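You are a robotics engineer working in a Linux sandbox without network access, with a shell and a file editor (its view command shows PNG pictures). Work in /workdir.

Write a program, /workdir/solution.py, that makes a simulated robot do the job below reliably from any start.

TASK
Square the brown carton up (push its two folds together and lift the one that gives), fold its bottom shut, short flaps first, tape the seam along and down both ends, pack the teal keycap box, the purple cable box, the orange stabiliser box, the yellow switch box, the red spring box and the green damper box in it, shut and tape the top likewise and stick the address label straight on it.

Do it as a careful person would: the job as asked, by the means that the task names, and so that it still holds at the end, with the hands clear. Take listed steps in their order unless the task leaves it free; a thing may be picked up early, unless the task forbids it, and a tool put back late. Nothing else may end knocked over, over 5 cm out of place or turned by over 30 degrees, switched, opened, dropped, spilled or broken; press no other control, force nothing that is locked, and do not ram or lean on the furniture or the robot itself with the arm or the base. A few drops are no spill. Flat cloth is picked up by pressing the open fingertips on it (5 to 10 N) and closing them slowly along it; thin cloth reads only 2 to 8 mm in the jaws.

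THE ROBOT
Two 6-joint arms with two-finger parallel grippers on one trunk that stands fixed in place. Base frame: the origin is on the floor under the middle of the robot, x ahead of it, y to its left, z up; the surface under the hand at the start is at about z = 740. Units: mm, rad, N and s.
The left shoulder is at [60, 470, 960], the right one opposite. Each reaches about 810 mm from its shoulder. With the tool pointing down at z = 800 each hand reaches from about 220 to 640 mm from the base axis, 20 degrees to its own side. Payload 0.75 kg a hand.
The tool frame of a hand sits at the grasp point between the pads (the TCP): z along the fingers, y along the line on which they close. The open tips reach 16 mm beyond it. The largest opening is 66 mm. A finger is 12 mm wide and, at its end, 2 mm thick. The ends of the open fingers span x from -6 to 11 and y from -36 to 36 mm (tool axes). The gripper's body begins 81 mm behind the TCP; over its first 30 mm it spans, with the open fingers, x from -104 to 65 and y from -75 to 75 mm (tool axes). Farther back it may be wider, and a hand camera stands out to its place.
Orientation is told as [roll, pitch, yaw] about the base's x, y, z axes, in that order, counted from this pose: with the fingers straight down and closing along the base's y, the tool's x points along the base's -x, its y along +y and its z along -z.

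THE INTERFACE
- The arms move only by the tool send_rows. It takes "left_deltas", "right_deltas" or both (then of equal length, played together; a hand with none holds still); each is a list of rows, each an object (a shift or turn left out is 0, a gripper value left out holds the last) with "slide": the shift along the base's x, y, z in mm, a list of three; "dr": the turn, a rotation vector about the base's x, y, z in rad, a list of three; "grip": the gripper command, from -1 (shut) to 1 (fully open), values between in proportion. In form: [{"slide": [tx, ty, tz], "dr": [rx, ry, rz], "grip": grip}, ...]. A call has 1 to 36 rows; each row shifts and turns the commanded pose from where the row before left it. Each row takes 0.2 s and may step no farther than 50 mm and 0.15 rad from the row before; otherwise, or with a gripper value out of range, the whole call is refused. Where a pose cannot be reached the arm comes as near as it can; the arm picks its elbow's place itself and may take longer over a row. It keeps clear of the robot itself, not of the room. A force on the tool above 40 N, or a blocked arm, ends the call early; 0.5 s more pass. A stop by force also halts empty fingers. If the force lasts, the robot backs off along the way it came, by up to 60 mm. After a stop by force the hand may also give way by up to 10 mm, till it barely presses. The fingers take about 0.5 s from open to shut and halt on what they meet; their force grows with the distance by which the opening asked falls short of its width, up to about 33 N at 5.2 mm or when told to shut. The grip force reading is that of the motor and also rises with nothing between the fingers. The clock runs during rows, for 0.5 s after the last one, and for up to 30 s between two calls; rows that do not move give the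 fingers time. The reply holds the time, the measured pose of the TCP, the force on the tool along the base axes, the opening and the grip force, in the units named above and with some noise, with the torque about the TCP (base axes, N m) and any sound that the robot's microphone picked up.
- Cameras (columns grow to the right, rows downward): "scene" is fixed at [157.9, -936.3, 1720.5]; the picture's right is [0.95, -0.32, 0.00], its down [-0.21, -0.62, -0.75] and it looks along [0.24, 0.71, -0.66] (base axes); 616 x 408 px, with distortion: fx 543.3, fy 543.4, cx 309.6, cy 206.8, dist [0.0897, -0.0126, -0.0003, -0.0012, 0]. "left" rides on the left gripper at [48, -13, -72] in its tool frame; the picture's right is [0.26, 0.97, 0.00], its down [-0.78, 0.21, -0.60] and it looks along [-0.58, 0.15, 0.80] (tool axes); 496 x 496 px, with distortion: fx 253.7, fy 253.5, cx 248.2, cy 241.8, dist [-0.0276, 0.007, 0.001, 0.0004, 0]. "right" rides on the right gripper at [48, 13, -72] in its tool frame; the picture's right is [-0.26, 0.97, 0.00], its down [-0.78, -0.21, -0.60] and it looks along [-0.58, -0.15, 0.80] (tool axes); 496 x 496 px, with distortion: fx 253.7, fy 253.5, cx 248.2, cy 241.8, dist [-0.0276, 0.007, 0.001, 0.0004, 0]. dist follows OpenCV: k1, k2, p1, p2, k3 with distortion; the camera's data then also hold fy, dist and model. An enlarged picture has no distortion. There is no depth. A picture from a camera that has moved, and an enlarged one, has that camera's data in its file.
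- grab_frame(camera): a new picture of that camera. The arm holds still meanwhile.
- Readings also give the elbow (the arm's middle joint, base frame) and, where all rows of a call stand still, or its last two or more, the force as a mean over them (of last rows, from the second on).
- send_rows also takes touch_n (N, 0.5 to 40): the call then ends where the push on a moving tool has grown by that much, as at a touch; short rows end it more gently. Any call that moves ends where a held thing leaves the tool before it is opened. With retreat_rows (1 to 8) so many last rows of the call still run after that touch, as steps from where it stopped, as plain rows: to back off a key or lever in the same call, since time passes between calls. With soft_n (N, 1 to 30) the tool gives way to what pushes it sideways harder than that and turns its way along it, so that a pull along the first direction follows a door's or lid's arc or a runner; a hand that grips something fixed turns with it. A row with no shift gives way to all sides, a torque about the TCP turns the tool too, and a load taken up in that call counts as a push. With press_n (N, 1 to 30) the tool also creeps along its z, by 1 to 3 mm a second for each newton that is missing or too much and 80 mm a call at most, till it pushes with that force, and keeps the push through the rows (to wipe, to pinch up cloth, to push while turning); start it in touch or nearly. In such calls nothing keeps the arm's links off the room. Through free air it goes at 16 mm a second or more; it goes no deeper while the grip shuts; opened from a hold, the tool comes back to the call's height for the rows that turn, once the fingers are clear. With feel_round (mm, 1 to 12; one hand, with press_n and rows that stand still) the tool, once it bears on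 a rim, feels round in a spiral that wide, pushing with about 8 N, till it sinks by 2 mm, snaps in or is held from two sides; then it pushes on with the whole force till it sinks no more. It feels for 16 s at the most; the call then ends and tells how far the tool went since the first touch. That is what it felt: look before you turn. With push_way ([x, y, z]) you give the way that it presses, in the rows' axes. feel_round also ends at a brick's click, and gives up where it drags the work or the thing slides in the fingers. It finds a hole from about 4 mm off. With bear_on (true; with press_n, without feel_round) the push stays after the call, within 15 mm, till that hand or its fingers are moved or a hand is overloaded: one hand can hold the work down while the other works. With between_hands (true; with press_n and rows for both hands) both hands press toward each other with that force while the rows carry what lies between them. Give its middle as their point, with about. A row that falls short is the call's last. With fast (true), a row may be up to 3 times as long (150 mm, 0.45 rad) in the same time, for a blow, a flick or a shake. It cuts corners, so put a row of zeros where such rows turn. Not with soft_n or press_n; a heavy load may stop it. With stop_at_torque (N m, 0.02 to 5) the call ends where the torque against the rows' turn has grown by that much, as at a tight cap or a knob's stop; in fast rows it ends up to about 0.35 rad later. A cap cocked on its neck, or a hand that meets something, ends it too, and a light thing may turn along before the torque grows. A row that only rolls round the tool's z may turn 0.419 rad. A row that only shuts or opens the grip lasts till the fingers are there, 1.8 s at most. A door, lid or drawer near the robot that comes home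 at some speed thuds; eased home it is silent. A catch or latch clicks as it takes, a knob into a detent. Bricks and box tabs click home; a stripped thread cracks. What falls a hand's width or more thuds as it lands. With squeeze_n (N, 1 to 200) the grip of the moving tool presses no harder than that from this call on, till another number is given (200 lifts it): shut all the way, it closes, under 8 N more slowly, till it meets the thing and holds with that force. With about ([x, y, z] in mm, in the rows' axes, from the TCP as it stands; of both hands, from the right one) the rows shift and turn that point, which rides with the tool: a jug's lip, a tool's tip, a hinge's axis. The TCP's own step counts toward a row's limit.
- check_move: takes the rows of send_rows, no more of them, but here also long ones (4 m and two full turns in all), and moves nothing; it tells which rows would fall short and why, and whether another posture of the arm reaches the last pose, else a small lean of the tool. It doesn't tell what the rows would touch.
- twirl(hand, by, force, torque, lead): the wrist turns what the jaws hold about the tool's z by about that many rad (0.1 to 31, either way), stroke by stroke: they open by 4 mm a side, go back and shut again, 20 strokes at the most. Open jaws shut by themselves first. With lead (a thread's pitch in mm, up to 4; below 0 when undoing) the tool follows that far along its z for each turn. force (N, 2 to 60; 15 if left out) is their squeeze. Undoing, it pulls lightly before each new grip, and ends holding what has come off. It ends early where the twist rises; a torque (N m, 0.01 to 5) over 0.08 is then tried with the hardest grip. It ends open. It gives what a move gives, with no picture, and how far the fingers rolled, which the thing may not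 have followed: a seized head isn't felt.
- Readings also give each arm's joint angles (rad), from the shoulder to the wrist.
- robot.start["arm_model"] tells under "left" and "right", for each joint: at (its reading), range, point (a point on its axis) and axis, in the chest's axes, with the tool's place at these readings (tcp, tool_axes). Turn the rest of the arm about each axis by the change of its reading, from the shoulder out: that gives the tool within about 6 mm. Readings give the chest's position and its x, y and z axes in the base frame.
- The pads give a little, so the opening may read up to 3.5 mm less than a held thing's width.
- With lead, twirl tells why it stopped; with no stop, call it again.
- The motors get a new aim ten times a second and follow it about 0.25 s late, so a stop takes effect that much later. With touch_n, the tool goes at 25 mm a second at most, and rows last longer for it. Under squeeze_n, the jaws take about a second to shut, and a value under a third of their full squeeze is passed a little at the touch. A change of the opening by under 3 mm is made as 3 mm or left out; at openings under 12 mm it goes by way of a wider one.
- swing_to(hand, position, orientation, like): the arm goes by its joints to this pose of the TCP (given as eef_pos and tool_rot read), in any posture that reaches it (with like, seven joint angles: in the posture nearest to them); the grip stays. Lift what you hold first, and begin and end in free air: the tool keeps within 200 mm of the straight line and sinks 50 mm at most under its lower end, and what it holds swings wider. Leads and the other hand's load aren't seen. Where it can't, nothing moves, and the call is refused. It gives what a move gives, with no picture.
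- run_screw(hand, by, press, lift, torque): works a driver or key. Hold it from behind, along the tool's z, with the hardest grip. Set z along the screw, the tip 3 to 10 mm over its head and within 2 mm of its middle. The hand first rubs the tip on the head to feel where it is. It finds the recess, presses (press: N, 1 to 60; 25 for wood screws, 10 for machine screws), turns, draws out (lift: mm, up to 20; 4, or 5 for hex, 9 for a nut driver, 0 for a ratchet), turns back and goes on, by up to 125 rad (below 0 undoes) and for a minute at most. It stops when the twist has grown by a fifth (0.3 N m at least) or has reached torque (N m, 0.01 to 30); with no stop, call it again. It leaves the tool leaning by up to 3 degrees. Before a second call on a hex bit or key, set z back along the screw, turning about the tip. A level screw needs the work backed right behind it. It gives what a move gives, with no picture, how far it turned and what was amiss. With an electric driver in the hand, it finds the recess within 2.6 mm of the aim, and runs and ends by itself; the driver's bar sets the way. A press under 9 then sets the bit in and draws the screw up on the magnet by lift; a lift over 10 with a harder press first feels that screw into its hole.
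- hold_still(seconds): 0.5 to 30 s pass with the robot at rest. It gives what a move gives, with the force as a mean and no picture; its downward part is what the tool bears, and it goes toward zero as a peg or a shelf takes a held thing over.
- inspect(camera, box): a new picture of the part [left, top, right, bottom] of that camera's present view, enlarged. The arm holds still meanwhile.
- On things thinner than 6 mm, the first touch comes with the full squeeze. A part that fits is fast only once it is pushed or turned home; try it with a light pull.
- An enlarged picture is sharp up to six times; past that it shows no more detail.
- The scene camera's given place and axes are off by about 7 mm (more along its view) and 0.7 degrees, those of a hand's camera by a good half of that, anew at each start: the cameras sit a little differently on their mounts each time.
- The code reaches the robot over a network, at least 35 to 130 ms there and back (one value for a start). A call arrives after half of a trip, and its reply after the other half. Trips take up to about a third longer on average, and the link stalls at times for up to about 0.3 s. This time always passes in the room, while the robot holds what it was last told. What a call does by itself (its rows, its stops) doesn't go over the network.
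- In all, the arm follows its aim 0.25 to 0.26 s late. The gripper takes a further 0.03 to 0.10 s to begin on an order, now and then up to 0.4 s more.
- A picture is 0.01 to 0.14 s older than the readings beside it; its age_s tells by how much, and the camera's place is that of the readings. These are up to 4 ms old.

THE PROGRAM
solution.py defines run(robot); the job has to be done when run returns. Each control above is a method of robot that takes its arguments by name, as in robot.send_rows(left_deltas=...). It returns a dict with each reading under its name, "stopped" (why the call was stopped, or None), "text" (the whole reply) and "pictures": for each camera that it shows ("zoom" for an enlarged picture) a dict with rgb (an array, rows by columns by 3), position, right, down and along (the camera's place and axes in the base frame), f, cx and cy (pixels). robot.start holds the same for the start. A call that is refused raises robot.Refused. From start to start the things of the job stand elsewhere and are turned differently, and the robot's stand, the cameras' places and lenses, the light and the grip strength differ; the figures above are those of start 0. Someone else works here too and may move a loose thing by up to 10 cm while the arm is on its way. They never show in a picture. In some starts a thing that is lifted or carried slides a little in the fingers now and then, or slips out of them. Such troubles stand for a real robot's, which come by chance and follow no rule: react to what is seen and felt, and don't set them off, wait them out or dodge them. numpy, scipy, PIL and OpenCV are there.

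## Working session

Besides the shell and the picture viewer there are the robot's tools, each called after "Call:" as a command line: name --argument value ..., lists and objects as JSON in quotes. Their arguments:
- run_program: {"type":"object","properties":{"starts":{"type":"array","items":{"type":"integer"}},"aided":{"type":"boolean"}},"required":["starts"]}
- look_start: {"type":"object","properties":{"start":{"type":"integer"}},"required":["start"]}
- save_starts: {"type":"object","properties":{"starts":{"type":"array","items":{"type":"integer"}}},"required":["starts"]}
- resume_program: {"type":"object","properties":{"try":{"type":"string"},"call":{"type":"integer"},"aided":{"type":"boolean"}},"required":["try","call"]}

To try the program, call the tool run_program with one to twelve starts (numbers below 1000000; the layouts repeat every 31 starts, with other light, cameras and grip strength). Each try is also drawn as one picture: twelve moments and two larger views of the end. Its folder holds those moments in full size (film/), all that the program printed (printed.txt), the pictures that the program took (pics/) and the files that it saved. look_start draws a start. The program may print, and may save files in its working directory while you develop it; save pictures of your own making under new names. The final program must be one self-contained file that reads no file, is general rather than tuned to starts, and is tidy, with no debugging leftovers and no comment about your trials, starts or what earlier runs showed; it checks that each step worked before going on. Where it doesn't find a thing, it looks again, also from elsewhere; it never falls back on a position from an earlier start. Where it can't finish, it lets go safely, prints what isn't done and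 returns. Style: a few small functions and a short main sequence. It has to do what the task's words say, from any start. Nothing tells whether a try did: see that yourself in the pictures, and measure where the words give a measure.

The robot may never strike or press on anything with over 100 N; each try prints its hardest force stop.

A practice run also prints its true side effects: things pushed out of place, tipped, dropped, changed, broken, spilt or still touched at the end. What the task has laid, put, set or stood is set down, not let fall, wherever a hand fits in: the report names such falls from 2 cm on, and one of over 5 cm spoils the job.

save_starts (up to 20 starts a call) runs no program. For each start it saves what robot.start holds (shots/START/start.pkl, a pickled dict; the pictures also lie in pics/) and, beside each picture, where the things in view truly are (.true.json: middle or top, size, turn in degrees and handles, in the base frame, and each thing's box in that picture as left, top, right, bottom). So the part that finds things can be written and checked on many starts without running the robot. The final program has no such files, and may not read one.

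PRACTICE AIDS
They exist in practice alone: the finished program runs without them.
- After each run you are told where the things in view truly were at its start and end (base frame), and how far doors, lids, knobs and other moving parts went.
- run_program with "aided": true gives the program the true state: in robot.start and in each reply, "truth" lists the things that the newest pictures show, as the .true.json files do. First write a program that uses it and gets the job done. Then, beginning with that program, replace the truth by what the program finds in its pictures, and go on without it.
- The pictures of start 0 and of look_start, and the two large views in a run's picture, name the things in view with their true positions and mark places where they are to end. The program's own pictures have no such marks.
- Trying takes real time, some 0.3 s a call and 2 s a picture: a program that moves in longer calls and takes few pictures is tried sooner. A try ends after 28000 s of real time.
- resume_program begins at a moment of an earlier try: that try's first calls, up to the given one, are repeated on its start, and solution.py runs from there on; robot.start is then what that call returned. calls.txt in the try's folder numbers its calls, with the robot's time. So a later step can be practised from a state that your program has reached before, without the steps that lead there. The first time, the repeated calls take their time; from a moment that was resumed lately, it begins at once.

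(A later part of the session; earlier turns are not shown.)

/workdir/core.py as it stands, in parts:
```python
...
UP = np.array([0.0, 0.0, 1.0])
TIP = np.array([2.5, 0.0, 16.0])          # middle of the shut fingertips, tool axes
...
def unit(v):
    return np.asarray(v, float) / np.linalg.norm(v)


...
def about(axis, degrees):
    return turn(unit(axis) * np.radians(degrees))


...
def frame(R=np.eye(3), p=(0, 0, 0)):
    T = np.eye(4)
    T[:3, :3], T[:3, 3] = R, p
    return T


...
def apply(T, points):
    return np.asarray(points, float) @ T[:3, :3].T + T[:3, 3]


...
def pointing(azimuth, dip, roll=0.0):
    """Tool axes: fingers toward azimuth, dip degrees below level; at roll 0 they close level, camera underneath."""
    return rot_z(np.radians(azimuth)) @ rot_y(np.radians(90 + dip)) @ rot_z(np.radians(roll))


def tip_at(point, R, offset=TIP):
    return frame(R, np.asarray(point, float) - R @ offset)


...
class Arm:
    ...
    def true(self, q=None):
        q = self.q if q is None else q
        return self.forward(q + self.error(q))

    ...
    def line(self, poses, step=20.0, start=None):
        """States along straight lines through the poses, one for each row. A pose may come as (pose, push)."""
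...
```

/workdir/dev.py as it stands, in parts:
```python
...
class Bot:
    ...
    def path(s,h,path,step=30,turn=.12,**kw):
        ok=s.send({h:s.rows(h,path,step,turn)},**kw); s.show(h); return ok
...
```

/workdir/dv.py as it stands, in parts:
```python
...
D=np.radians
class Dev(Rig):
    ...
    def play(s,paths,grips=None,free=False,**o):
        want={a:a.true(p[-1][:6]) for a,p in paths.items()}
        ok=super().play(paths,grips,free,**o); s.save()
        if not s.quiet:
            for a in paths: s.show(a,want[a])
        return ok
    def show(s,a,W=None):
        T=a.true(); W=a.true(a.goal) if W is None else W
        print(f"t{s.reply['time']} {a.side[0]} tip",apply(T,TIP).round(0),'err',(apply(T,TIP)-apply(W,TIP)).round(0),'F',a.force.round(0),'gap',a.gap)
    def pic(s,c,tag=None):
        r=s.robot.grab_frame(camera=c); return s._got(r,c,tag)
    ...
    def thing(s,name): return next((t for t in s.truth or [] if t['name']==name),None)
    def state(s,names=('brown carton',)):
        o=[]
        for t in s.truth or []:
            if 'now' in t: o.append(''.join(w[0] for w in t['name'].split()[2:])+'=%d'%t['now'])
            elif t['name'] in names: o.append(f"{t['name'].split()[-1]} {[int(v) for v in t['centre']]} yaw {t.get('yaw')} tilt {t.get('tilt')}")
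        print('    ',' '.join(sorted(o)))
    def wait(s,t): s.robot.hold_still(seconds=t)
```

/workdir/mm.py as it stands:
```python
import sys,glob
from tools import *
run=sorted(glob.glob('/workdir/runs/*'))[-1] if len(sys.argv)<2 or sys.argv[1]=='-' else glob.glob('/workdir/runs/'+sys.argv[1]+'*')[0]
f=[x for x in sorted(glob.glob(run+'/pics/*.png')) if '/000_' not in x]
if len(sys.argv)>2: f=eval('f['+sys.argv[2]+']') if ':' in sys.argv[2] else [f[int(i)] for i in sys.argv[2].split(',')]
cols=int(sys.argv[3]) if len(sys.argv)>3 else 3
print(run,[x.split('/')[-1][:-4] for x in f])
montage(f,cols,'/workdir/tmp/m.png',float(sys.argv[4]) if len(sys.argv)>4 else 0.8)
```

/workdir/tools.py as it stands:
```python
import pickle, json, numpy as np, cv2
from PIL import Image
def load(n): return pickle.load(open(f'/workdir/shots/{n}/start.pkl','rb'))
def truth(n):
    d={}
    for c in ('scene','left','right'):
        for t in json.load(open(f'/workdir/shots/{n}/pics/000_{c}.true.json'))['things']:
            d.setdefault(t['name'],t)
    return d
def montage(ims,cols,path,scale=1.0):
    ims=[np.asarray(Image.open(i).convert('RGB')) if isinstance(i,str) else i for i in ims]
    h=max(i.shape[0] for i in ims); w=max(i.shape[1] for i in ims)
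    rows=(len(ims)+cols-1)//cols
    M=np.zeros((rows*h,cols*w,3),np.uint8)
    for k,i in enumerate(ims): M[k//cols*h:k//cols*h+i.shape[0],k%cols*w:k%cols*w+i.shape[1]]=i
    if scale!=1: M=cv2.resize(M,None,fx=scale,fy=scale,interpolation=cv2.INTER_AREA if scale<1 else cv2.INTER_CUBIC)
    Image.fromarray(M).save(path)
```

Call:
resume_program --try "011_start0" --call 4 --aided true

```text
start 0: the program ran to its end; ended at 31 s after 18 calls; force stops 0; side effects: post carton right is still touched; picture: runs/015_start0/film.png
truly, at the start (base frame, mm): brown carton middle [476.0, 90.0, 742.0], turned -90.0 degrees; teal keycap box middle [350.0, 297.0, 758.0], turned -171.0 degrees; brown carton inside top [434.0, 90.0, 823.0], turned -90.0 degrees; purple cable box middle [675.0, 276.0, 758.0], turned -111.0 degrees; orange stabiliser box middle [565.0, 276.0, 758.0], turned -35.0 degrees; yellow switch box middle [327.0, 436.0, 758.0], turned 48.0 degrees; red spring box middle [566.0, 486.0, 758.0], turned 163.0 degrees; green damper box middle [657.0, 169.0, 758.0], turned -115.0 degrees; address label middle [561.0, -400.0, 815.0], turned -90.0 degrees; brown carton back bottom flap middle [387.0, -70.0, 751.0], turned to 0.0 degrees (shut 90.0, open 0.0); brown carton front bottom flap middle [387.0, 90.0, 742.0], turned to 0.0 degrees (shut 90.0, open 0.0); brown carton left bottom flap middle [391.0, 125.0, 748.0], turned to 0.0 degrees (shut 90.0, open 0.0); brown carton right bottom flap middle [391.0, -105.0, 745.0], turned to -0.0 degrees (shut 90.0, open 0.0); brown carton back wall middle [476.0, -70.0, 751.0], turned to 178.0 degrees (shut 90.0, open 0.0); brown carton left wall middle [476.0, 125.0, 748.0], turned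 to 2.0 degrees (shut 90.0, open 0.0); brown carton right wall middle [476.0, -105.0, 745.0], turned to 2.0 degrees (shut 90.0, open 0.0)
truly, at the end (base frame, mm): brown carton middle [433.0, 89.0, 745.0], turned -92.0 degrees; teal keycap box middle [350.0, 297.0, 758.0], turned -171.0 degrees; brown carton inside top [391.0, 93.0, 827.0], turned -92.0 degrees; purple cable box middle [675.0, 276.0, 758.0], turned -111.0 degrees; orange stabiliser box middle [565.0, 276.0, 758.0], turned -35.0 degrees; yellow switch box middle [327.0, 436.0, 758.0], turned 48.0 degrees; red spring box middle [566.0, 486.0, 758.0], turned 163.0 degrees; green damper box middle [657.0, 169.0, 758.0], turned -115.0 degrees; address label middle [561.0, -400.0, 815.0], turned -90.0 degrees; brown carton left wall middle [435.0, 144.0, 797.0], turned to 38.8 degrees (shut 90.0, open 0.0); brown carton right wall middle [426.0, -88.0, 802.0], turned to 38.8 degrees (shut 90.0, open 0.0); brown carton right bottom flap middle [341.0, -85.0, 801.0], turned to 0.1 degrees (shut 90.0, open 0.0); brown carton left top flap middle [520.0, 141.0, 797.0], turned to 0.0 degrees (shut 90.0, open 0.0); brown carton left bottom flap middle [350.0, 147.0, 797.0], turned to 0.0 degrees (shut 90.0, open 0.0); brown carton back wall middle [428.0, -33.0, 853.0], turned to 141.2 degrees (shut 90.0, open 0.0); brown carton right top flap middle [510.0, -92.0, 801.0], turned to -0.0 degrees (shut 90.0, open 0.0)
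truly, parts that move: brown carton back bottom flap turns from 90 (shut) to 0 (open) degrees: 0 at the start, 0 to 0 on the way, 0 at the end; brown carton front bottom flap turns from 90 (shut) to 0 (open) degrees: 0 at the start, 0 to 0.1 on the way, 0.1 at the end; brown carton left bottom flap turns from 90 (shut) to 0 (open) degrees: 0 at the start, 0 to 0 on the way, 0 at the end; brown carton right bottom flap turns from 90 (shut) to 0 (open) degrees: -0 at the start, -0 to 0.1 on the way, 0.1 at the end; brown carton back wall turns from 90 (shut) to 0 (open) degrees: 178 at the start, 115.2 to 178 on the way, 141.2 at the end; brown carton left wall turns from 90 (shut) to 0 (open) degrees: 2 at the start, 2 to 64.8 on the way, 38.8 at the end; brown carton right wall turns from 90 (shut) to 0 (open) degrees: 2 at the start, 2 to 64.8 on the way, 38.8 at the end; brown carton left top flap turns from 90 (shut) to 0 (open) degrees: 0 at the start, 0 to 0 on the way, 0 at the end
resumed at 9.2 9.2
t12.3 l tip [431. 215. 789.] err [-1. -1. -1.] F [ 0. -1.  1.] gap 0.0
t12.3 r tip [ 410. -200.  789.] err [ 0.  3. -1.] F [1. 1. 3.] gap 0.0
t13.9 l tip [427. 221. 737.] err [-5.  4. -4.] F [-6.  2.  5.] gap 0.0
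t13.9 r tip [ 411. -204.  747.] err [ 1. -2.  2.] F [-2. -3.  8.] gap 0.0
t15.3 l tip [425. 204. 737.] err [-6.  0. -4.] F [-3.  4.  2.] gap 0.0
t15.3 r tip [ 408. -191.  746.] err [-2.  1.  1.] F [-5. -9. 10.] gap 0.0
   dist 395.3
t17.6 l tip [425. 201. 737.] err [-6. -3. -4.] F [-3.  6.  9.] gap 0.0
t17.6 r tip [ 407. -188.  777.] err [-3.  2.  2.] F [ 1. -6. -4.] gap 0.0
   dist 391.5
     bbf=0 bw=178 carton [426, 87, 750] yaw -93.0 tilt 4 lbf=0 ltf=0 lw=2 rbf=0
t18.7 l tip [424. 201. 737.] err [-7. -3. -4.] F [-4. 12.  6.] gap 0.0
t18.7 r tip [ 408. -187.  778.] err [-3.  3.  3.] F [ 0. -9. -5.] gap 0.0
   dist 390.5
     bbf=0 bw=173 carton [426, 88, 747] yaw -93.0 tilt 2 lbf=0 ltf=0 lw=6 rbf=0
t20.3 l tip [429. 206. 740.] err [-2.  2. -1.] F [ 6.  0. -6.] gap 0.0
t20.3 r tip [ 411. -178.  804.] err [-1. -3.  0.] F [ 0. -2. -5.] gap 0.0
   dist 390.1
     bw=173 carton [429, 93, 755] yaw -93.0 tilt 6 lbf=0 ltf=0 lw=6 rbf=0 rtf=0
t22.4 l tip [430. 207. 738.] err [-1.  3. -3.] F [2. 2. 3.] gap 0.0
t22.4 r tip [ 416. -146.  846.] err [ 3. -2.  1.] F [-0. -4. -2.] gap 0.0
   dist 369.3
     bbf=0 bw=140 carton [431, 93, 742] yaw -93.0 tilt 0 lbf=0 ltf=0 lw=39 rbf=0 rtf=0
t24.9 l tip [432. 211. 737.] err [ 1.  7. -4.] F [-1.  8.  4.] gap 0.0
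t24.9 r tip [427. -89. 889.] err [11. -4. 11.] F [ -4. -12.  14.] gap 0.0
   dist 336.7
     bw=115 carton [433, 98, 742] yaw -93.0 tilt 0 ftf=0 lbf=0 ltf=0 lw=64 rbf=0 rtf=0 rw=64
t27.0 l tip [426. 205. 737.] err [-5.  2. -4.] F [-3.  2.  2.] gap 0.0
t27.0 r tip [416. -31. 880.] err [-3.  0. -8.] F [-6. -6.  2.] gap 0.0
   dist 276.2
     bbf=0 bw=137 carton [431, 101, 788] yaw -92.0 tilt 23 lbf=0 ltf=0 lw=42 rbf=0 rtf=0 rw=42
t31.1 l tip [431. 203. 742.] err [-1. -1.  1.] F [-2.  0. -5.] gap 0.0
t31.1 r tip [ 413. -144.  844.] err [-0. -0. -1.] F [1. 0. 2.] gap 0.0
     bbf=0 bw=141 carton [433, 89, 745] yaw -92.0 tilt 2 lbf=0 ltf=0 lw=38 rbf=0 rtf=0
```

```bash
cd /workdir; python3 mm.py - -6: 3 0.8
```

```text
/workdir/runs/015_start0 ['014_scene', '016_scene', '018_scene', '020_scene', '022_scene', '024_scene']
```

View /workdir/tmp/m.png

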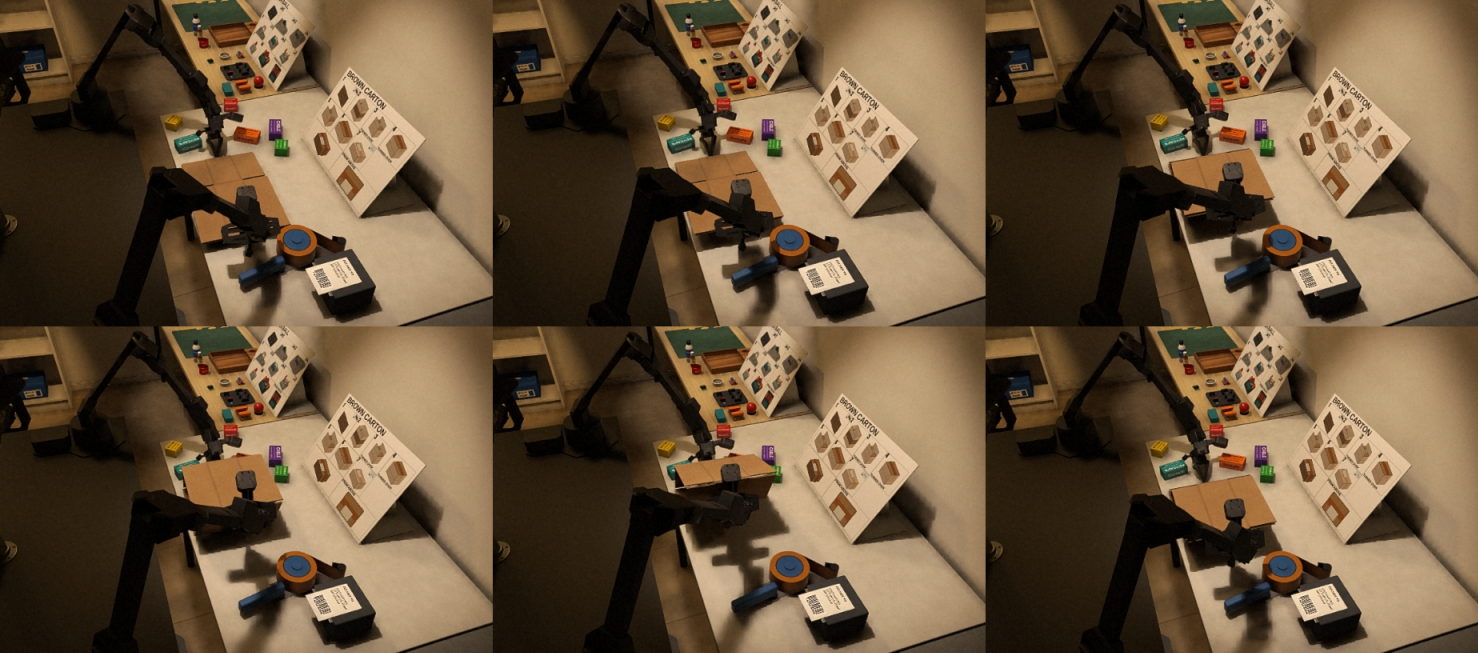

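```bash
cd /workdir; cat runs/015_start0/calls.txt | cut -c1-100 | tail -18; cat > solution.py <<'E'
import sys; sys.path.insert(0,'/workdir')
from dv import *
def run(robot):
    b=Dev(robot,'015'); L,R=b.arms
    C=frame(about(UP,-3),[425,88,0])
    Q=C[:3,:3]; Y=Q[:,1]
    P=lambda y,z,x=0: apply(C,[x,y,z])
    RL=lambda d: Q@pointing(-90,d,-90); RR=lambda d: Q@pointing(90,d)
    zl=741
    dist=lambda: print('   dist',np.linalg.norm(apply(L.true(),TIP)-apply(R.true(),TIP)).round(1))
    def arc(t): return P(-115-160*np.cos(D(t))-3,741+160*np.sin(D(t)))
    def dg(t): return unit(P(115,743)-arc(t))
    for t,dl,dr,f in ((18,55,55,10),(30,55,55,6),(45,50,55,4),(60,47,55,4),(75,45,55,4),(90,43,55,4),(97,43,55,4)):
        b.play({L:L.line([(tip_at(P(117,zl),RL(dl)),-f*Y-4*UP)],8),R:R.line([(tip_at(arc(t),RR(dr)),f*dg(t))],8)}); dist()
        b.pic('scene'); b.state()
    b.play({R:R.line([(tip_at(arc(t),RR(55)),2*dg(t)) for t in (85,75,65)]+[tip_at(arc(55)-15*dg(55),RR(55)),tip_at(arc(35)-25*dg(55),RR(55))],8)})
    for i in range(3):
        b.pic('scene'); b.state(); b.wait(5)
E
T=18.7 python3 dry.py | tail -1
```

```text
5 9.3 s grab_frame
6 12.3 s send_rows
7 13.9 s send_rows
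8 15.3 s send_rows
9 17.6 s send_rows
10 17.7 s grab_frame
11 18.7 s send_rows
12 18.8 s grab_frame
13 20.3 s send_rows
14 20.4 s grab_frame
15 22.4 s send_rows
16 22.4 s grab_frame
17 24.9 s send_rows
18 24.9 s grab_frame
19 27.0 s send_rows
20 27.0 s grab_frame
21 31.1 s send_rows
22 31.1 s grab_frame
dry ok 34.9
```

Call:
resume_program --try "015_start0" --call 11 --aided true

```text
start 0: the program ran to its end; ended at 54 s after 21 calls; force stops 0; side effects: post carton is still touched; picture: runs/016_start0/film.png
truly, at the start (base frame, mm): brown carton middle [476.0, 90.0, 742.0], turned -90.0 degrees; teal keycap box middle [350.0, 297.0, 758.0], turned -171.0 degrees; brown carton inside top [434.0, 90.0, 823.0], turned -90.0 degrees; purple cable box middle [675.0, 276.0, 758.0], turned -111.0 degrees; orange stabiliser box middle [565.0, 276.0, 758.0], turned -35.0 degrees; yellow switch box middle [327.0, 436.0, 758.0], turned 48.0 degrees; red spring box middle [566.0, 486.0, 758.0], turned 163.0 degrees; green damper box middle [657.0, 169.0, 758.0], turned -115.0 degrees; address label middle [561.0, -400.0, 815.0], turned -90.0 degrees; brown carton back bottom flap middle [387.0, -70.0, 751.0], turned to 0.0 degrees (shut 90.0, open 0.0); brown carton front bottom flap middle [387.0, 90.0, 742.0], turned to 0.0 degrees (shut 90.0, open 0.0); brown carton left bottom flap middle [391.0, 125.0, 748.0], turned to 0.0 degrees (shut 90.0, open 0.0); brown carton right bottom flap middle [391.0, -105.0, 745.0], turned to -0.0 degrees (shut 90.0, open 0.0); brown carton back wall middle [476.0, -70.0, 751.0], turned to 178.0 degrees (shut 90.0, open 0.0); brown carton left wall middle [476.0, 125.0, 748.0], turned to 2.0 degrees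 (shut 90.0, open 0.0); brown carton right wall middle [476.0, -105.0, 745.0], turned to 2.0 degrees (shut 90.0, open 0.0)
truly, at the end (base frame, mm): brown carton middle [431.0, 92.0, 742.0], turned -93.0 degrees; teal keycap box middle [350.0, 297.0, 758.0], turned -171.0 degrees; brown carton inside top [389.0, 94.0, 823.0], turned -93.0 degrees; purple cable box middle [675.0, 276.0, 758.0], turned -111.0 degrees; orange stabiliser box middle [565.0, 276.0, 758.0], turned -35.0 degrees; yellow switch box middle [327.0, 436.0, 758.0], turned 48.0 degrees; red spring box middle [566.0, 486.0, 758.0], turned 163.0 degrees; green damper box middle [657.0, 169.0, 758.0], turned -115.0 degrees; address label middle [561.0, -400.0, 815.0], turned -90.0 degrees; brown carton left wall middle [433.0, 142.0, 790.0], turned to 33.6 degrees (shut 90.0, open 0.0); brown carton left bottom flap middle [348.0, 146.0, 790.0], turned to 0.0 degrees (shut 90.0, open 0.0); brown carton right wall middle [422.0, -90.0, 786.0], turned to 33.6 degrees (shut 90.0, open 0.0); brown carton left top flap middle [518.0, 138.0, 790.0], turned to 0.0 degrees (shut 90.0, open 0.0); brown carton right bottom flap middle [337.0, -86.0, 786.0], turned to 0.0 degrees (shut 90.0, open 0.0); brown carton right top flap middle [507.0, -94.0, 786.0], turned to -0.0 degrees (shut 90.0, open 0.0); blue tape gun middle [495.0, -271.0, 769.0], turned 10.0 degrees
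truly, parts that move: brown carton back bottom flap turns from 90 (shut) to 0 (open) degrees: 0 at the start, 0 to 0 on the way, 0 at the end; brown carton front bottom flap turns from 90 (shut) to 0 (open) degrees: 0 at the start, 0 to 0.4 on the way, 0.4 at the end; brown carton left bottom flap turns from 90 (shut) to 0 (open) degrees: 0 at the start, 0 to 0 on the way, 0 at the end; brown carton right bottom flap turns from 90 (shut) to 0 (open) degrees: -0 at the start, -0 to 0.1 on the way, 0 at the end; brown carton back wall turns from 90 (shut) to 0 (open) degrees: 178 at the start, 82 to 178 on the way, 146.4 at the end; brown carton left wall turns from 90 (shut) to 0 (open) degrees: 2 at the start, 2 to 98 on the way, 33.6 at the end; brown carton right wall turns from 90 (shut) to 0 (open) degrees: 2 at the start, 2 to 98 on the way, 33.6 at the end; brown carton left top flap turns from 90 (shut) to 0 (open) degrees: 0 at the start, 0 to 0 on the way, 0 at the end
resumed at 18.7 18.7
t20.1 l tip [425. 205. 737.] err [-6. -0. -4.] F [ 2.  6. -9.] gap 0.0
t20.1 r tip [ 409. -182.  791.] err [-2.  0.  1.] F [-1. -8. -4.] gap 0.0
   dist 390.5
     bbf=0 bw=171 carton [427, 91, 749] yaw -93.0 tilt 4 lbf=0 ltf=0 lw=8 rbf=0
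t21.8 l tip [427. 209. 737.] err [-4.  4. -4.] F [ 1.  6. -4.] gap 0.0
t21.8 r tip [ 412. -172.  821.] err [ 1. -4. -0.] F [-1. -9. -4.] gap 0.0
   dist 389.7
     bbf=0 bw=167 carton [430, 96, 755] yaw -93.0 tilt 6 lbf=0 ltf=0 lw=12 rbf=0 rtf=0
t23.7 l tip [429. 207. 737.] err [-2.  2. -4.] F [-0.  3.  3.] gap 0.0
t23.7 r tip [ 411. -144.  853.] err [-2. -1. -1.] F [ 0. -3. -4.] gap 0.0
   dist 370.6
     bbf=0 bw=139 carton [431, 93, 744] yaw -93.0 tilt 1 lbf=0 ltf=0 lw=41 rbf=0 rtf=0
t25.6 l tip [427. 206. 736.] err [-4.  1. -5.] F [-0.  3.  3.] gap 0.0
t25.6 r tip [ 415. -113.  876.] err [ 1. -4. -4.] F [ -6. -10.   5.] gap 0.0
   dist 349.1
     bbf=0 bw=122 carton [432, 92, 742] yaw -92.0 tilt 0 lbf=0 ltf=0 lw=57 rbf=0 rtf=0 rw=57
t27.5 l tip [426. 206. 737.] err [-5.  1. -4.] F [-0.  2.  4.] gap 0.0
t27.5 r tip [421. -74. 895.] err [ 4. -3. -0.] F [-5. -9.  9.] gap 0.0
   dist 321.8
     bbf=0 bw=106 carton [431, 92, 742] yaw -92.0 tilt 0 lbf=0 ltf=0 lw=73 rbf=0 rtf=0 rw=73
t29.4 l tip [427. 206. 737.] err [-4.  1. -4.] F [1. 3. 2.] gap 0.0
t29.4 r tip [422. -29. 902.] err [3. 1. 1.] F [-4. -7.  8.] gap 0.0
   dist 287.4
     bbf=0 bw=89 carton [431, 92, 743] yaw -92.0 tilt 0 lbf=0 ltf=0 lw=90 rbf=0 rtf=0 rw=90
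t30.7 l tip [426. 206. 737.] err [-5.  1. -4.] F [0. 2. 2.] gap 0.0
t30.7 r tip [423.  -9. 901.] err [3. 2. 1.] F [-4. -5. 10.] gap 0.0
   dist 270.5
     bbf=0 bw=82 carton [431, 92, 743] yaw -92.0 tilt 1 lbf=0 ltf=0 lw=98 rbf=0 rtf=0 rw=98
t36.6 r tip [ 412. -184.  841.] err [ 1. -0. -1.] F [ 2. -1.  3.] gap 0.0
     bw=146 carton [431, 93, 742] yaw -93.0 tilt 0 fbf=0 lbf=0 ltf=0 lw=33 rbf=0 rtf=0
     bw=146 carton [431, 92, 742] yaw -93.0 tilt 0 lbf=0 ltf=0 lw=33 rbf=0 rtf=0
     bw=146 carton [431, 92, 742] yaw -93.0 tilt 0 lbf=0 ltf=0 lw=33 rbf=0 rtf=0
```

```bash
cd /workdir; python3 mm.py - -6: 3 0.8
```

```text
/workdir/runs/016_start0 ['025_scene', '027_scene', '029_scene', '032_scene', '035_scene', '038_scene']
```

View /workdir/tmp/m.png

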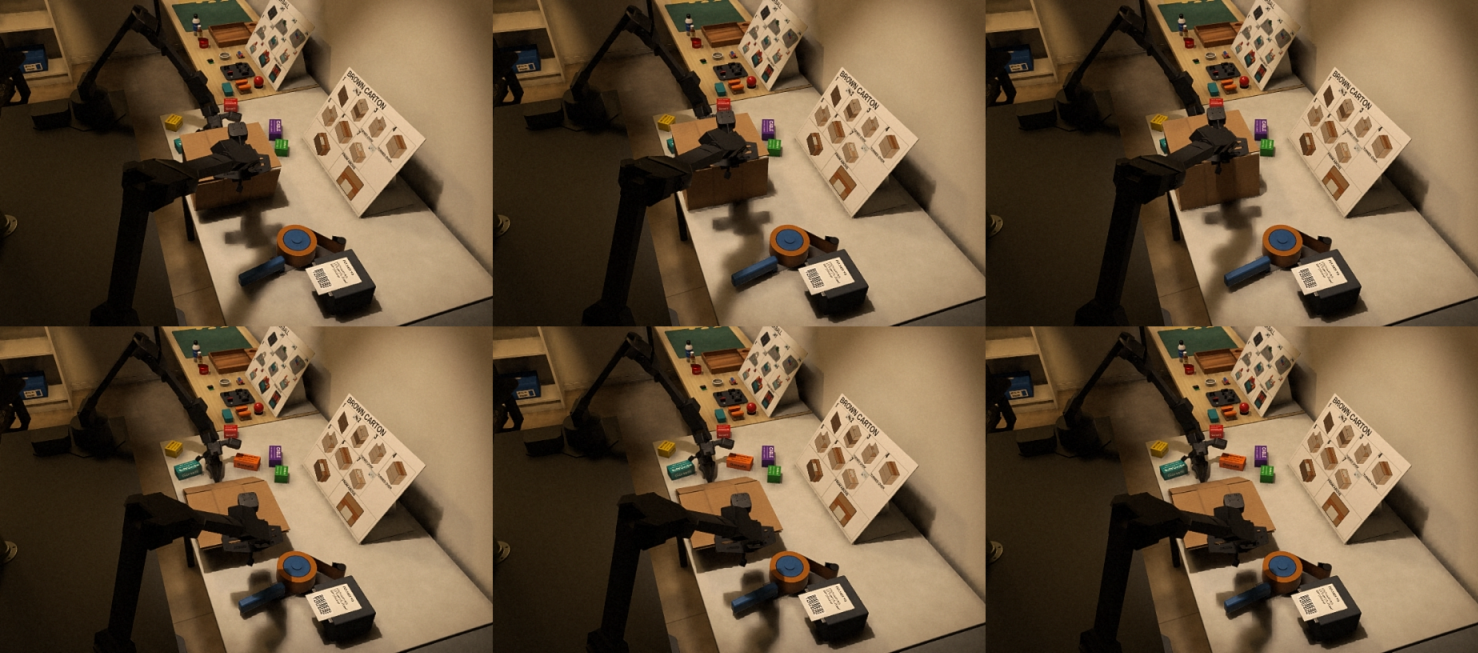

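```bash
cd /workdir; grep -n "30.7" runs/016_start0/calls.txt; cat > solution.py <<'E'
import sys; sys.path.insert(0,'/workdir')
from dv import *
def run(robot):
    b=Dev(robot,'016'); L,R=b.arms; b.quiet=True
    C=frame(about(UP,-3),[427,90,0])
    Q=C[:3,:3]; Y=Q[:,1]
    P=lambda y,z,x=0: apply(C,[x,y,z])
    RL=lambda d: Q@pointing(-90,d,-90); RR=lambda d: Q@pointing(90,d)
    zl=741
    def arc(t): return P(-115-160*np.cos(D(t))-3,741+160*np.sin(D(t)))
    def dg(t): return unit(P(115,743)-arc(t))
    def ang():
        b.pic('scene'); b.state(); return (b.thing('brown carton left wall') or b.thing('brown carton right wall'))['now']
    def release(t0):
        for t in range(t0-10,0,-10):
            b.play({R:R.line([tip_at(arc(t)-4*dg(t),RR(55))],8)}); a=ang()
            if a>t+8: return a
        return a
    b.wait(25)
    print('held 25 s'); a=release(97); b.wait(3); a=ang()
    b.play({R:R.line([(tip_at(arc(t),RR(55)),4*dg(t)) for t in np.linspace(a,97,8)],8)}); ang()
    dn=unit([0,.3,-1])
    b.play({R:R.line([(tip_at(arc(97)+3*Y,RR(70)),8*dn)],8)}); ang()
    b.play({L:L.line([tip_at(P(150,760),RL(45)),tip_at(P(330,860),RL(60))],20)}); ang()
    for t in (110,125,140):
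        b.play({R:R.line([(tip_at(arc(t)+3*Y,RR(70)),6*dn)],8)}); ang(); b.show(R)
    print('overbent'); release(140)
E
T=30.7 python3 dry.py | tail -1
```

```text
24:24 30.7 s send_rows
t58.6 r tip [426.  67. 872.] err [0. 0. 0.] F [-1.  1. -0.] gap 66Traceback (most recent call last):
  File "/workdir/dry.py", line 30, in <module>
    os.chdir('/workdir/tmp'); runpy.run_path('/workdir/solution.py')['run'](f); print('dry ok',f.t)
                              ~~~~~~~~~~~~~~~~~~~~~~~~~~~~~~~~~~~~~~~~~~~~~^^^
  File "/workdir/solution.py", line 26, in run
    b.play({R:R.line([(tip_at(arc(t)+3*Y,RR(70)),6*dn)],8)}); ang(); b.show(R)
              ~~~~~~^^^^^^^^^^^^^^^^^^^^^^^^^^^^^^^^^^^^^^
  File "/workdir/core.py", line 181, in line
    raise Failed(f"the {self.side} arm cannot reach {np.round(T[:3, 3])}")
core.Failed: the right arm cannot reach [427.  94. 860.]
```

```bash
cd /workdir; sed -i 's/RR(70)/RR(55)/g; s/(110,125,140)/(110,125,140,150)/; s/release(140)/release(150)/' solution.py; T=30.7 python3 dry.py | tail -1
```

```text
dry ok 79.2
```

Call:
resume_program --try "016_start0" --call 24 --aided true

```text
start 0: the program ran to its end; ended at 107 s after 55 calls; force stops 0; side effects: none; picture: runs/017_start0/film.png
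truly, at the start (base frame, mm): brown carton middle [476.0, 90.0, 742.0], turned -90.0 degrees; teal keycap box middle [350.0, 297.0, 758.0], turned -171.0 degrees; brown carton inside top [434.0, 90.0, 823.0], turned -90.0 degrees; purple cable box middle [675.0, 276.0, 758.0], turned -111.0 degrees; orange stabiliser box middle [565.0, 276.0, 758.0], turned -35.0 degrees; yellow switch box middle [327.0, 436.0, 758.0], turned 48.0 degrees; red spring box middle [566.0, 486.0, 758.0], turned 163.0 degrees; green damper box middle [657.0, 169.0, 758.0], turned -115.0 degrees; address label middle [561.0, -400.0, 815.0], turned -90.0 degrees; brown carton back bottom flap middle [387.0, -70.0, 751.0], turned to 0.0 degrees (shut 90.0, open 0.0); brown carton front bottom flap middle [387.0, 90.0, 742.0], turned to 0.0 degrees (shut 90.0, open 0.0); brown carton left bottom flap middle [391.0, 125.0, 748.0], turned to 0.0 degrees (shut 90.0, open 0.0); brown carton right bottom flap middle [391.0, -105.0, 745.0], turned to -0.0 degrees (shut 90.0, open 0.0); brown carton back wall middle [476.0, -70.0, 751.0], turned to 178.0 degrees (shut 90.0, open 0.0); brown carton left wall middle [476.0, 125.0, 748.0], turned to 2.0 degrees (shut 90.0, open 0.0); brown carton right wall middle [476.0, -105.0, 745.0], turned to 2.0 degrees (shut 90.0, open 0.0)
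truly, at the end (base frame, mm): brown carton middle [469.0, 252.0, 742.0], turned -95.0 degrees; teal keycap box middle [369.0, 404.0, 758.0], turned -173.0 degrees; purple cable box middle [675.0, 276.0, 758.0], turned -111.0 degrees; orange stabiliser box middle [596.0, 381.0, 758.0], turned -5.0 degrees; yellow switch box middle [326.0, 456.0, 758.0], turned 44.0 degrees; red spring box middle [566.0, 486.0, 758.0], turned 163.0 degrees; green damper box middle [657.0, 169.0, 758.0], turned -115.0 degrees; address label middle [561.0, -400.0, 815.0], turned -90.0 degrees; brown carton left wall middle [474.0, 312.0, 802.0], turned to 45.0 degrees (shut 90.0, open 0.0); blue tape gun middle [495.0, -271.0, 769.0], turned 10.0 degrees; brown carton left bottom flap middle [390.0, 319.0, 801.0], turned to 0.5 degrees (shut 90.0, open 0.0); brown carton left top flap middle [559.0, 304.0, 802.0], turned to 0.0 degrees (shut 90.0, open 0.0); brown carton front bottom flap middle [380.0, 260.0, 742.0], turned to 0.7 degrees (shut 90.0, open 0.0); brown carton front top flap middle [557.0, 244.0, 742.0], turned to 0.8 degrees (shut 90.0, open 0.0); brown carton right wall middle [453.0, 80.0, 799.0], turned to 45.0 degrees (shut 90.0, open 0.0); palm cover middle [591.0, 615.0, 752.0], turned -95.0 degrees
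truly, parts that move: brown carton back bottom flap turns from 90 (shut) to 0 (open) degrees: 0 at the start, 0 to 0 on the way, 0 at the end; brown carton front bottom flap turns from 90 (shut) to 0 (open) degrees: 0 at the start, 0 to 0.7 on the way, 0.7 at the end; brown carton left bottom flap turns from 90 (shut) to 0 (open) degrees: 0 at the start, 0 to 0.5 on the way, 0.5 at the end; brown carton right bottom flap turns from 90 (shut) to 0 (open) degrees: -0 at the start, -0 to 0.1 on the way, 0.1 at the end; brown carton back wall turns from 90 (shut) to 0 (open) degrees: 178 at the start, 81.2 to 178 on the way, 135 at the end; brown carton left wall turns from 90 (shut) to 0 (open) degrees: 2 at the start, 2 to 98.8 on the way, 45 at the end; brown carton right wall turns from 90 (shut) to 0 (open) degrees: 2 at the start, 2 to 98.8 on the way, 45 at the end; brown carton left top flap turns from 90 (shut) to 0 (open) degrees: 0 at the start, 0 to 0 on the way, 0 at the end
135 carton [431, 92, 742] yaw -93.0 tilt 0 lbf=0 ltf=0 lw=45 rbf=0 rtf=0 rw=45
     bbf=0 bw=135 carton [431, 92, 742] yaw -93.0 tilt 0 lbf=0 ltf=0 lw=45 rbf=0 rtf=0 rw=45
     bw=135 carton [431, 92, 742] yaw -93.0 tilt 0 fbf=0 lbf=0 ltf=0 lw=45 rbf=0 rtf=0 rw=45
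     carton [431, 92, 742] yaw -93.0 tilt 0 fbf=0 lbf=0 ltf=0 lw=45 rbf=0 rtf=0 rw=45
     carton [431, 92, 742] yaw -93.0 tilt 0 fbf=0 lbf=0 ltf=0 lw=45 rbf=0 rtf=0 rw=45
     bw=104 carton [434, 99, 786] yaw -91.0 tilt 22 fbf=0 lbf=0 ltf=0 lw=75 rbf=0 rtf=0 rw=75
     bw=104 carton [434, 99, 787] yaw -91.0 tilt 22 fbf=0 lbf=0 ltf=0 lw=75 rbf=0 rtf=0 rw=75
     bbf=0 btf=0 bw=110 carton [454, 167, 742] yaw -89.0 tilt 0 ltf=0 lw=70 rbf=0 rtf=0 rw=70
     bbf=0 btf=0 bw=111 carton [460, 203, 742] yaw -91.0 tilt 0 lbf=0 lw=68 rbf=0 rtf=0 rw=68
t82.9 r tip [420.  24. 866.] err [ -4.  -6. -26.] F [ -8. -10.   0.] gap 0.0
     bbf=0 bw=112 carton [466, 235, 742] yaw -93.0 tilt 0 lbf=0 ltf=0 lw=68 rbf=0 rtf=0 rw=68
t84.8 r tip [421.  61. 843.] err [ -4.  -6. -29.] F [ -9. -10.   1.] gap 0.0
     bbf=0 bw=107 carton [467, 243, 742] yaw -94.0 tilt 0 lbf=0 ltf=0 lw=72 rbf=0 rtf=0 rw=72
t86.7 r tip [421.  90. 812.] err [ -6.  -8. -32.] F [-10. -12.   1.] gap 0.0
     bbf=0 bw=108 carton [469, 251, 742] yaw -95.0 tilt 0 lbf=0 ltf=0 lw=72 rbf=0 rtf=0 rw=72
t88.2 r tip [421. 105. 788.] err [ -7.  -8. -33.] F [-11. -14.   2.] gap 0.0
overbent
     bbf=0 bw=108 carton [469, 252, 742] yaw -95.0 tilt 0 lbf=0 ltf=0 lw=71 rbf=0 rtf=0 rw=71
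     bbf=0 bw=114 carton [469, 252, 742] yaw -95.0 tilt 0 lbf=0 ltf=0 lw=66 rbf=0 rtf=0 rw=66
     bbf=0 btf=0 bw=122 carton [469, 252, 742] yaw -95.0 tilt 0 lbf=0 lw=57 rbf=0 rtf=0 rw=57
     bbf=0 btf=0 bw=135 carton [469, 252, 742] yaw -95.0 tilt 0 lbf=0 lw=45 rbf=0 rtf=0 rw=45
     bbf=0 bw=135 carton [469, 252, 742] yaw -95.0 tilt 0 lbf=0 ltf=0 lw=45 rbf=0 rtf=0 rw=45
     bbf=0 bw=135 carton [469, 252, 742] yaw -95.0 tilt 0 lbf=0 ltf=0 lw=45 rbf=0 rtf=0 rw=45
     bbf=0 bw=135 carton [469, 252, 742] yaw -95.0 tilt 0 lbf=0 ltf=0 lw=45 rbf=0 rtf=0 rw=45
     bw=135 carton [469, 252, 742] yaw -95.0 tilt 0 fbf=0 lbf=0 ltf=0 lw=45 rbf=0 rtf=0 rw=45
     carton [469, 252, 742] yaw -95.0 tilt 0 fbf=0 lbf=0 ltf=0 lw=45 rbf=0 rtf=0 rw=45
     carton [469, 252, 742] yaw -95.0 tilt 0 fbf=0 lbf=0 ltf=0 lw=45 rbf=0 rtf=0 rw=45
     carton [469, 252, 742] yaw -95.0 tilt 0 fbf=0 lbf=0 ltf=0 lw=45 rbf=0 rw=45
     carton [469, 252, 742] yaw -95.0 tilt 0 fbf=0 ftf=0 lbf=0 ltf=0 lw=45 rw=45
```

```bash
cd /workdir; head -12 runs/017_start0/printed.txt; cat > solution.py <<'E'
import sys; sys.path.insert(0,'/workdir')
from dv import *
def run(robot):
    b=Dev(robot,'016'); L,R=b.arms; b.quiet=True
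    C=frame(about(UP,-3),[427,90,0])
    Q=C[:3,:3]; Y=Q[:,1]
    P=lambda y,z,x=0: apply(C,[x,y,z])
    RL=lambda d: Q@pointing(-90,d,-90); RR=lambda d: Q@pointing(90,d)
    def arc(t): return P(-115-160*np.cos(D(t))-3,741+160*np.sin(D(t)))
    def dg(t): return unit(P(115,743)-arc(t))
    def ang():
        b.pic('scene'); b.state(); return (b.thing('brown carton left wall') or b.thing('brown carton right wall') or {'now':0})['now']
    def release(t0):
        for t in range(t0-15,0,-15):
            b.play({R:R.line([tip_at(arc(t)-4*dg(t),RR(55))],8)}); a=ang()
            if a>t+8: return a
        return a
    dn=unit([0,.25,-1])
    b.play({R:R.line([(tip_at(arc(97),RR(55)),14*dn)],8)}); ang()
    b.play({L:L.line([tip_at(P(150,760),RL(45)),tip_at(P(330,860),RL(60))],20)}); ang()
    for t in (110,125,140,150):
        b.play({R:R.line([(tip_at(arc(t),RR(55)),10*dn)],8)}); ang(); b.show(R)
    print('overbent'); release(150)
E
T=30.7 python3 dry.py | tail -1
```

```text
resumed at 30.7 30.7
held 25 s
     bbf=0 bw=93 carton [432, 92, 742] yaw -92.0 tilt 0 lbf=0 ltf=0 lw=86 rbf=0 rtf=0 rw=86
     bbf=0 bw=104 carton [432, 92, 742] yaw -92.0 tilt 0 lbf=0 ltf=0 lw=75 rbf=0 rtf=0 rw=75
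     bbf=0 bw=114 carton [432, 92, 742] yaw -92.0 tilt 0 lbf=0 ltf=0 lw=65 rbf=0 rtf=0 rw=65
     bbf=0 bw=135 carton [431, 92, 742] yaw -93.0 tilt 0 lbf=0 ltf=0 lw=45 rbf=0 rtf=0 rw=45
     bbf=0 bw=135 carton [431, 92, 742] yaw -93.0 tilt 0 lbf=0 ltf=0 lw=45 rbf=0 rtf=0 rw=45
     bw=135 carton [431, 92, 742] yaw -93.0 tilt 0 fbf=0 lbf=0 ltf=0 lw=45 rbf=0 rtf=0 rw=45
     carton [431, 92, 742] yaw -93.0 tilt 0 fbf=0 lbf=0 ltf=0 lw=45 rbf=0 rtf=0 rw=45
     carton [431, 92, 742] yaw -93.0 tilt 0 fbf=0 lbf=0 ltf=0 lw=45 rbf=0 rtf=0 rw=45
     bw=104 carton [434, 99, 786] yaw -91.0 tilt 22 fbf=0 lbf=0 ltf=0 lw=75 rbf=0 rtf=0 rw=75
     bw=104 carton [434, 99, 787] yaw -91.0 tilt 22 fbf=0 lbf=0 ltf=0 lw=75 rbf=0 rtf=0 rw=75
dry ok 56.2
```

Call:
resume_program --try "016_start0" --call 24 --aided true

```text
start 0: the program ran to its end; ended at 57 s after 28 calls; force stops 0; side effects: none; picture: runs/018_start0/film.png
truly, at the start (base frame, mm): brown carton middle [476.0, 90.0, 742.0], turned -90.0 degrees; teal keycap box middle [350.0, 297.0, 758.0], turned -171.0 degrees; brown carton inside top [434.0, 90.0, 823.0], turned -90.0 degrees; purple cable box middle [675.0, 276.0, 758.0], turned -111.0 degrees; orange stabiliser box middle [565.0, 276.0, 758.0], turned -35.0 degrees; yellow switch box middle [327.0, 436.0, 758.0], turned 48.0 degrees; red spring box middle [566.0, 486.0, 758.0], turned 163.0 degrees; green damper box middle [657.0, 169.0, 758.0], turned -115.0 degrees; address label middle [561.0, -400.0, 815.0], turned -90.0 degrees; brown carton back bottom flap middle [387.0, -70.0, 751.0], turned to 0.0 degrees (shut 90.0, open 0.0); brown carton front bottom flap middle [387.0, 90.0, 742.0], turned to 0.0 degrees (shut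 90.0, open 0.0); brown carton left bottom flap middle [391.0, 125.0, 748.0], turned to 0.0 degrees (shut 90.0, open 0.0); brown carton right bottom flap middle [391.0, -105.0, 745.0], turned to -0.0 degrees (shut 90.0, open 0.0); brown carton back wall middle [476.0, -70.0, 751.0], turned to 178.0 degrees (shut 90.0, open 0.0); brown carton left wall middle [476.0, 125.0, 748.0], turned to 2.0 degrees (shut 90.0, open 0.0); brown carton right wall middle [476.0, -105.0, 745.0], turned to 2.0 degrees (shut 90.0, open 0.0)
truly, at the end (base frame, mm): brown carton middle [439.0, 240.0, 742.0], turned -96.0 degrees; teal keycap box middle [359.0, 387.0, 758.0], turned 175.0 degrees; purple cable box middle [675.0, 276.0, 758.0], turned -111.0 degrees; orange stabiliser box middle [600.0, 351.0, 758.0], turned -43.0 degrees; yellow switch box middle [328.0, 449.0, 758.0], turned 49.0 degrees; red spring box middle [566.0, 486.0, 758.0], turned 163.0 degrees; green damper box middle [657.0, 169.0, 758.0], turned -115.0 degrees; address label middle [561.0, -400.0, 815.0], turned -90.0 degrees; blue tape gun middle [495.0, -271.0, 769.0], turned 10.0 degrees; brown carton left wall middle [445.0, 296.0, 799.0], turned to 41.9 degrees (shut 90.0, open 0.0); brown carton left bottom flap middle [360.0, 304.0, 798.0], turned to 0.4 degrees (shut 90.0, open 0.0); brown carton left top flap middle [529.0, 288.0, 798.0], turned to 0.3 degrees (shut 90.0, open 0.0); brown carton right wall middle [422.0, 65.0, 796.0], turned to 41.9 degrees (shut 90.0, open 0.0); brown carton front bottom flap middle [351.0, 248.0, 742.0], turned to 0.1 degrees (shut 90.0, open 0.0); brown carton right top flap middle [507.0, 57.0, 796.0], turned to -0.0 degrees (shut 90.0, open 0.0); brown carton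 right bottom flap middle [338.0, 73.0, 796.0], turned to 0.1 degrees (shut 90.0, open 0.0)
truly, parts that move: brown carton back bottom flap turns from 90 (shut) to 0 (open) degrees: 0 at the start, 0 to 0 on the way, 0 at the end; brown carton front bottom flap turns from 90 (shut) to 0 (open) degrees: 0 at the start, 0 to 0.1 on the way, 0.1 at the end; brown carton left bottom flap turns from 90 (shut) to 0 (open) degrees: 0 at the start, 0 to 0.4 on the way, 0.4 at the end; brown carton right bottom flap turns from 90 (shut) to 0 (open) degrees: -0 at the start, -0 to 0.1 on the way, 0.1 at the end; brown carton back wall turns from 90 (shut) to 0 (open) degrees: 178 at the start, 81.5 to 178 on the way, 138.1 at the end; brown carton left wall turns from 90 (shut) to 0 (open) degrees: 2 at the start, 2 to 98.5 on the way, 41.9 at the end; brown carton right wall turns from 90 (shut) to 0 (open) degrees: 2 at the start, 2 to 98.5 on the way, 41.9 at the end; brown carton left top flap turns from 90 (shut) to 0 (open) degrees: 0 at the start, 0 to 0.3 on the way, 0.3 at the end
resumed at 30.7 30.7
     bbf=0 bw=81 carton [431, 92, 743] yaw -92.0 tilt 1 lbf=0 ltf=0 lw=98 rbf=0 rtf=0 rw=98
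     bbf=0 btf=0 bw=81 carton [431, 92, 742] yaw -92.0 tilt 0 fbf=0 lw=98 rbf=0 rtf=0 rw=98
     bbf=0 btf=0 bw=102 carton [432, 172, 742] yaw -96.0 tilt 0 lbf=0 lw=77 rbf=0 rtf=0 rw=77
t36.8 r tip [417.  20. 858.] err [ -6.  -7. -33.] F [-8. -9.  1.] gap 0.0
     bbf=0 btf=0 bw=103 carton [435, 204, 742] yaw -96.0 tilt 0 lbf=0 lw=77 rbf=0 rtf=0 rw=77
t38.7 r tip [420.  56. 837.] err [ -6.  -8. -35.] F [ -9. -11.   0.] gap 0.0
     bbf=0 bw=103 carton [437, 227, 742] yaw -97.0 tilt 0 lbf=0 ltf=0 lw=76 rbf=0 rtf=0 rw=76
t40.6 r tip [420.  86. 804.] err [ -7.  -9. -40.] F [-10. -13.   1.] gap 0.0
     bbf=0 bw=104 carton [438, 238, 742] yaw -96.0 tilt 0 lbf=0 ltf=0 lw=75 rbf=0 rtf=0 rw=75
t42.0 r tip [420. 100. 779.] err [ -8. -11. -42.] F [-11. -15.   1.] gap 0.0
overbent
     btf=0 bw=108 carton [439, 239, 746] yaw -96.0 tilt 2 lbf=0 ltf=0 lw=71 rbf=0 rtf=0 rw=71
     btf=0 bw=115 carton [439, 240, 742] yaw -96.0 tilt 0 lbf=0 ltf=0 lw=64 rbf=0 rtf=0 rw=64
     bbf=0 btf=0 bw=138 carton [439, 240, 742] yaw -96.0 tilt 0 lbf=0 lw=41 rbf=0 rtf=0 rw=41
     btf=0 bw=138 carton [439, 240, 742] yaw -96.0 tilt 0 lbf=0 ltf=0 lw=41 rbf=0 rtf=0 rw=41
     btf=0 bw=138 carton [439, 240, 742] yaw -96.0 tilt 0 lbf=0 ltf=0 lw=41 rbf=0 rtf=0 rw=41
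     bw=138 carton [439, 240, 742] yaw -96.0 tilt 0 lbf=0 ltf=0 lw=41 rbf=0 rtf=0 rw=41
     carton [439, 240, 742] yaw -96.0 tilt 0 fbf=0 lbf=0 ltf=0 lw=41 rbf=0 rtf=0 rw=41
     carton [439, 240, 742] yaw -96.0 tilt 0 fbf=0 lbf=0 ltf=0 lw=41 rbf=0 rtf=0 rw=41
```

```bash
cd /workdir; cat tmp/camerr.py | head -40; python3 - <<'E'
import json,glob
for n in range(31):
    for c in ('scene','left','right'):
        for t in json.load(open(f'shots/{n}/pics/000_{c}.true.json'))['things']:
            if 'gun' in t['name']: print(n,c,t)
E
cat runs/003_start0/pics/002_zoom.json
```

```text
import sys; sys.path.insert(0,'/workdir')
from kin import *; from tools import *
from scipy.optimize import least_squares
import itertools
def corners(t):
    s=np.array(t['size'])/2; R=Rz(D(t['yaw']))
    return np.array([R@(s*k) for k in itertools.product((-1,1),repeat=3)])+t['centre']
def moved(p,x):
    q=dict(p); Q=rv(x[3:]); q['position']=p['position']+x[:3]
    for k in ('right','down','along'): q[k]=Q@p[k]
    return q
for n in range(31):
  s=load(n)
  for c in ('left','scene'):
    p=s['pictures'][c]; T=[t for t in json.load(open(f'shots/{n}/pics/000_{c}.true.json'))['things'] if 'box' in t and t['name'].endswith('box')]
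    def res(x):
        q=moved(p,x); r=[]
        for t in T:
            u=project(q,corners(t)); r+=list(np.r_[u.min(0),u.max(0)]-t['box'])
        return np.r_[r,x[:3]/10]
    o=least_squares(res,np.zeros(6),loss='soft_l1',x_scale=[1,1,1,.003,.003,.003])
    print(n,c,len(T),o.x[:3],np.degrees(o.x[3:]),'med',np.median(abs(o.fun[:-3])).round(2),np.median(abs(res(np.zeros(6))[:-3])).round(2), end=' | ')
  print()
2 scene {'name': 'blue tape gun', 'centre': [445.0, -221.0, 769.0], 'size': [307.0, 125.0, 58.0], 'yaw': 10.0, 'tilt': 0, 'foot_top_z': [740.0, 798.0], 'handles': [[356.0, -254.0, 769.0]], 'box': [324, 78, 429, 133]}
2 left {'name': 'blue tape gun', 'centre': [445.0, -221.0, 769.0], 'size': [307.0, 125.0, 58.0], 'yaw': 10.0, 'tilt': 0, 'foot_top_z': [740.0, 798.0], 'handles': [[356.0, -254.0, 769.0]]}
2 right {'name': 'blue tape gun', 'centre': [445.0, -221.0, 769.0], 'size': [307.0, 125.0, 58.0], 'yaw': 10.0, 'tilt': 0, 'foot_top_z': [740.0, 798.0], 'handles': [[356.0, -254.0, 769.0]], 'box': [2, 159, 184, 348]}
8 scene {'name': 'blue tape gun', 'centre': [445.0, -171.0, 769.0], 'size': [307.0, 125.0, 58.0], 'yaw': 10.0, 'tilt': 0, 'foot_top_z': [740.0, 798.0], 'handles': [[356.0, -204.0, 769.0]], 'box': [390, 118, 457, 158]}
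8 left {'name': 'blue tape gun', 'centre': [445.0, -171.0, 769.0], 'size': [307.0, 125.0, 58.0], 'yaw': 10.0, 'tilt': 0, 'foot_top_z': [740.0, 798.0], 'handles': [[356.0, -204.0, 769.0]]}
8 right {'name': 'blue tape gun', 'centre': [445.0, -171.0, 769.0], 'size': [307.0, 125.0, 58.0], 'yaw': 10.0, 'tilt': 0, 'foot_top_z': [740.0, 798.0], 'handles': [[356.0, -204.0, 769.0]], 'box': [30, 195, 199, 367]}
17 scene {'name': 'blue tape gun', 'centre': [455.0, -211.0, 769.0], 'size': [307.0, 125.0, 58.0], 'yaw': 12.0, 'tilt': 0, 'foot_top_z': [740.0, 798.0], 'handles': [[367.0, -248.0, 769.0]], 'box': [381, 144, 452, 186]}
17 left {'name': 'blue tape gun', 'centre': [455.0, -211.0, 769.0], 'size': [307.0, 125.0, 58.0], 'yaw': 12.0, 'tilt': 0, 'foot_top_z': [740.0, 798.0], 'handles': [[367.0, -248.0, 769.0]]}
17 right {'name': 'blue tape gun', 'centre': [455.0, -211.0, 769.0], 'size': [307.0, 125.0, 58.0], 'yaw': 12.0, 'tilt': 0, 'foot_top_z': [740.0, 798.0], 'handles': [[367.0, -248.0, 769.0]], 'box': [22, 177, 186, 342]}
20 scene {'name': 'blue tape gun', 'centre': [469.0, -170.0, 769.0], 'size': [307.0, 125.0, 58.0], 'yaw': 9.0, 'tilt': 0, 'foot_top_z': [740.0, 798.0], 'handles': [[380.0, -202.0, 769.0]], 'box': [392, 109, 478, 182]}
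20 left {'name': 'blue tape gun', 'centre': [469.0, -170.0, 769.0], 'size': [307.0, 125.0, 58.0], 'yaw': 9.0, 'tilt': 0, 'foot_top_z': [740.0, 798.0], 'handles': [[380.0, -202.0, 769.0]]}
20 right {'name': 'blue tape gun', 'centre': [469.0, -170.0, 769.0], 'size': [307.0, 125.0, 58.0], 'yaw': 9.0, 'tilt': 0, 'foot_top_z': [740.0, 798.0], 'handles': [[380.0, -202.0, 769.0]], 'box': [28, 217, 196, 378]}
{"position": [157.9, -936.3, 1720.5], "right": [0.9466, -0.3223, 0.0], "down": [-0.2127, -0.6246, -0.7514], "along": [0.2422, 0.7113, -0.6598], "f": 1736.9, "cx": 69.2, "cy": -200.5, "age_s": 0.066}
```

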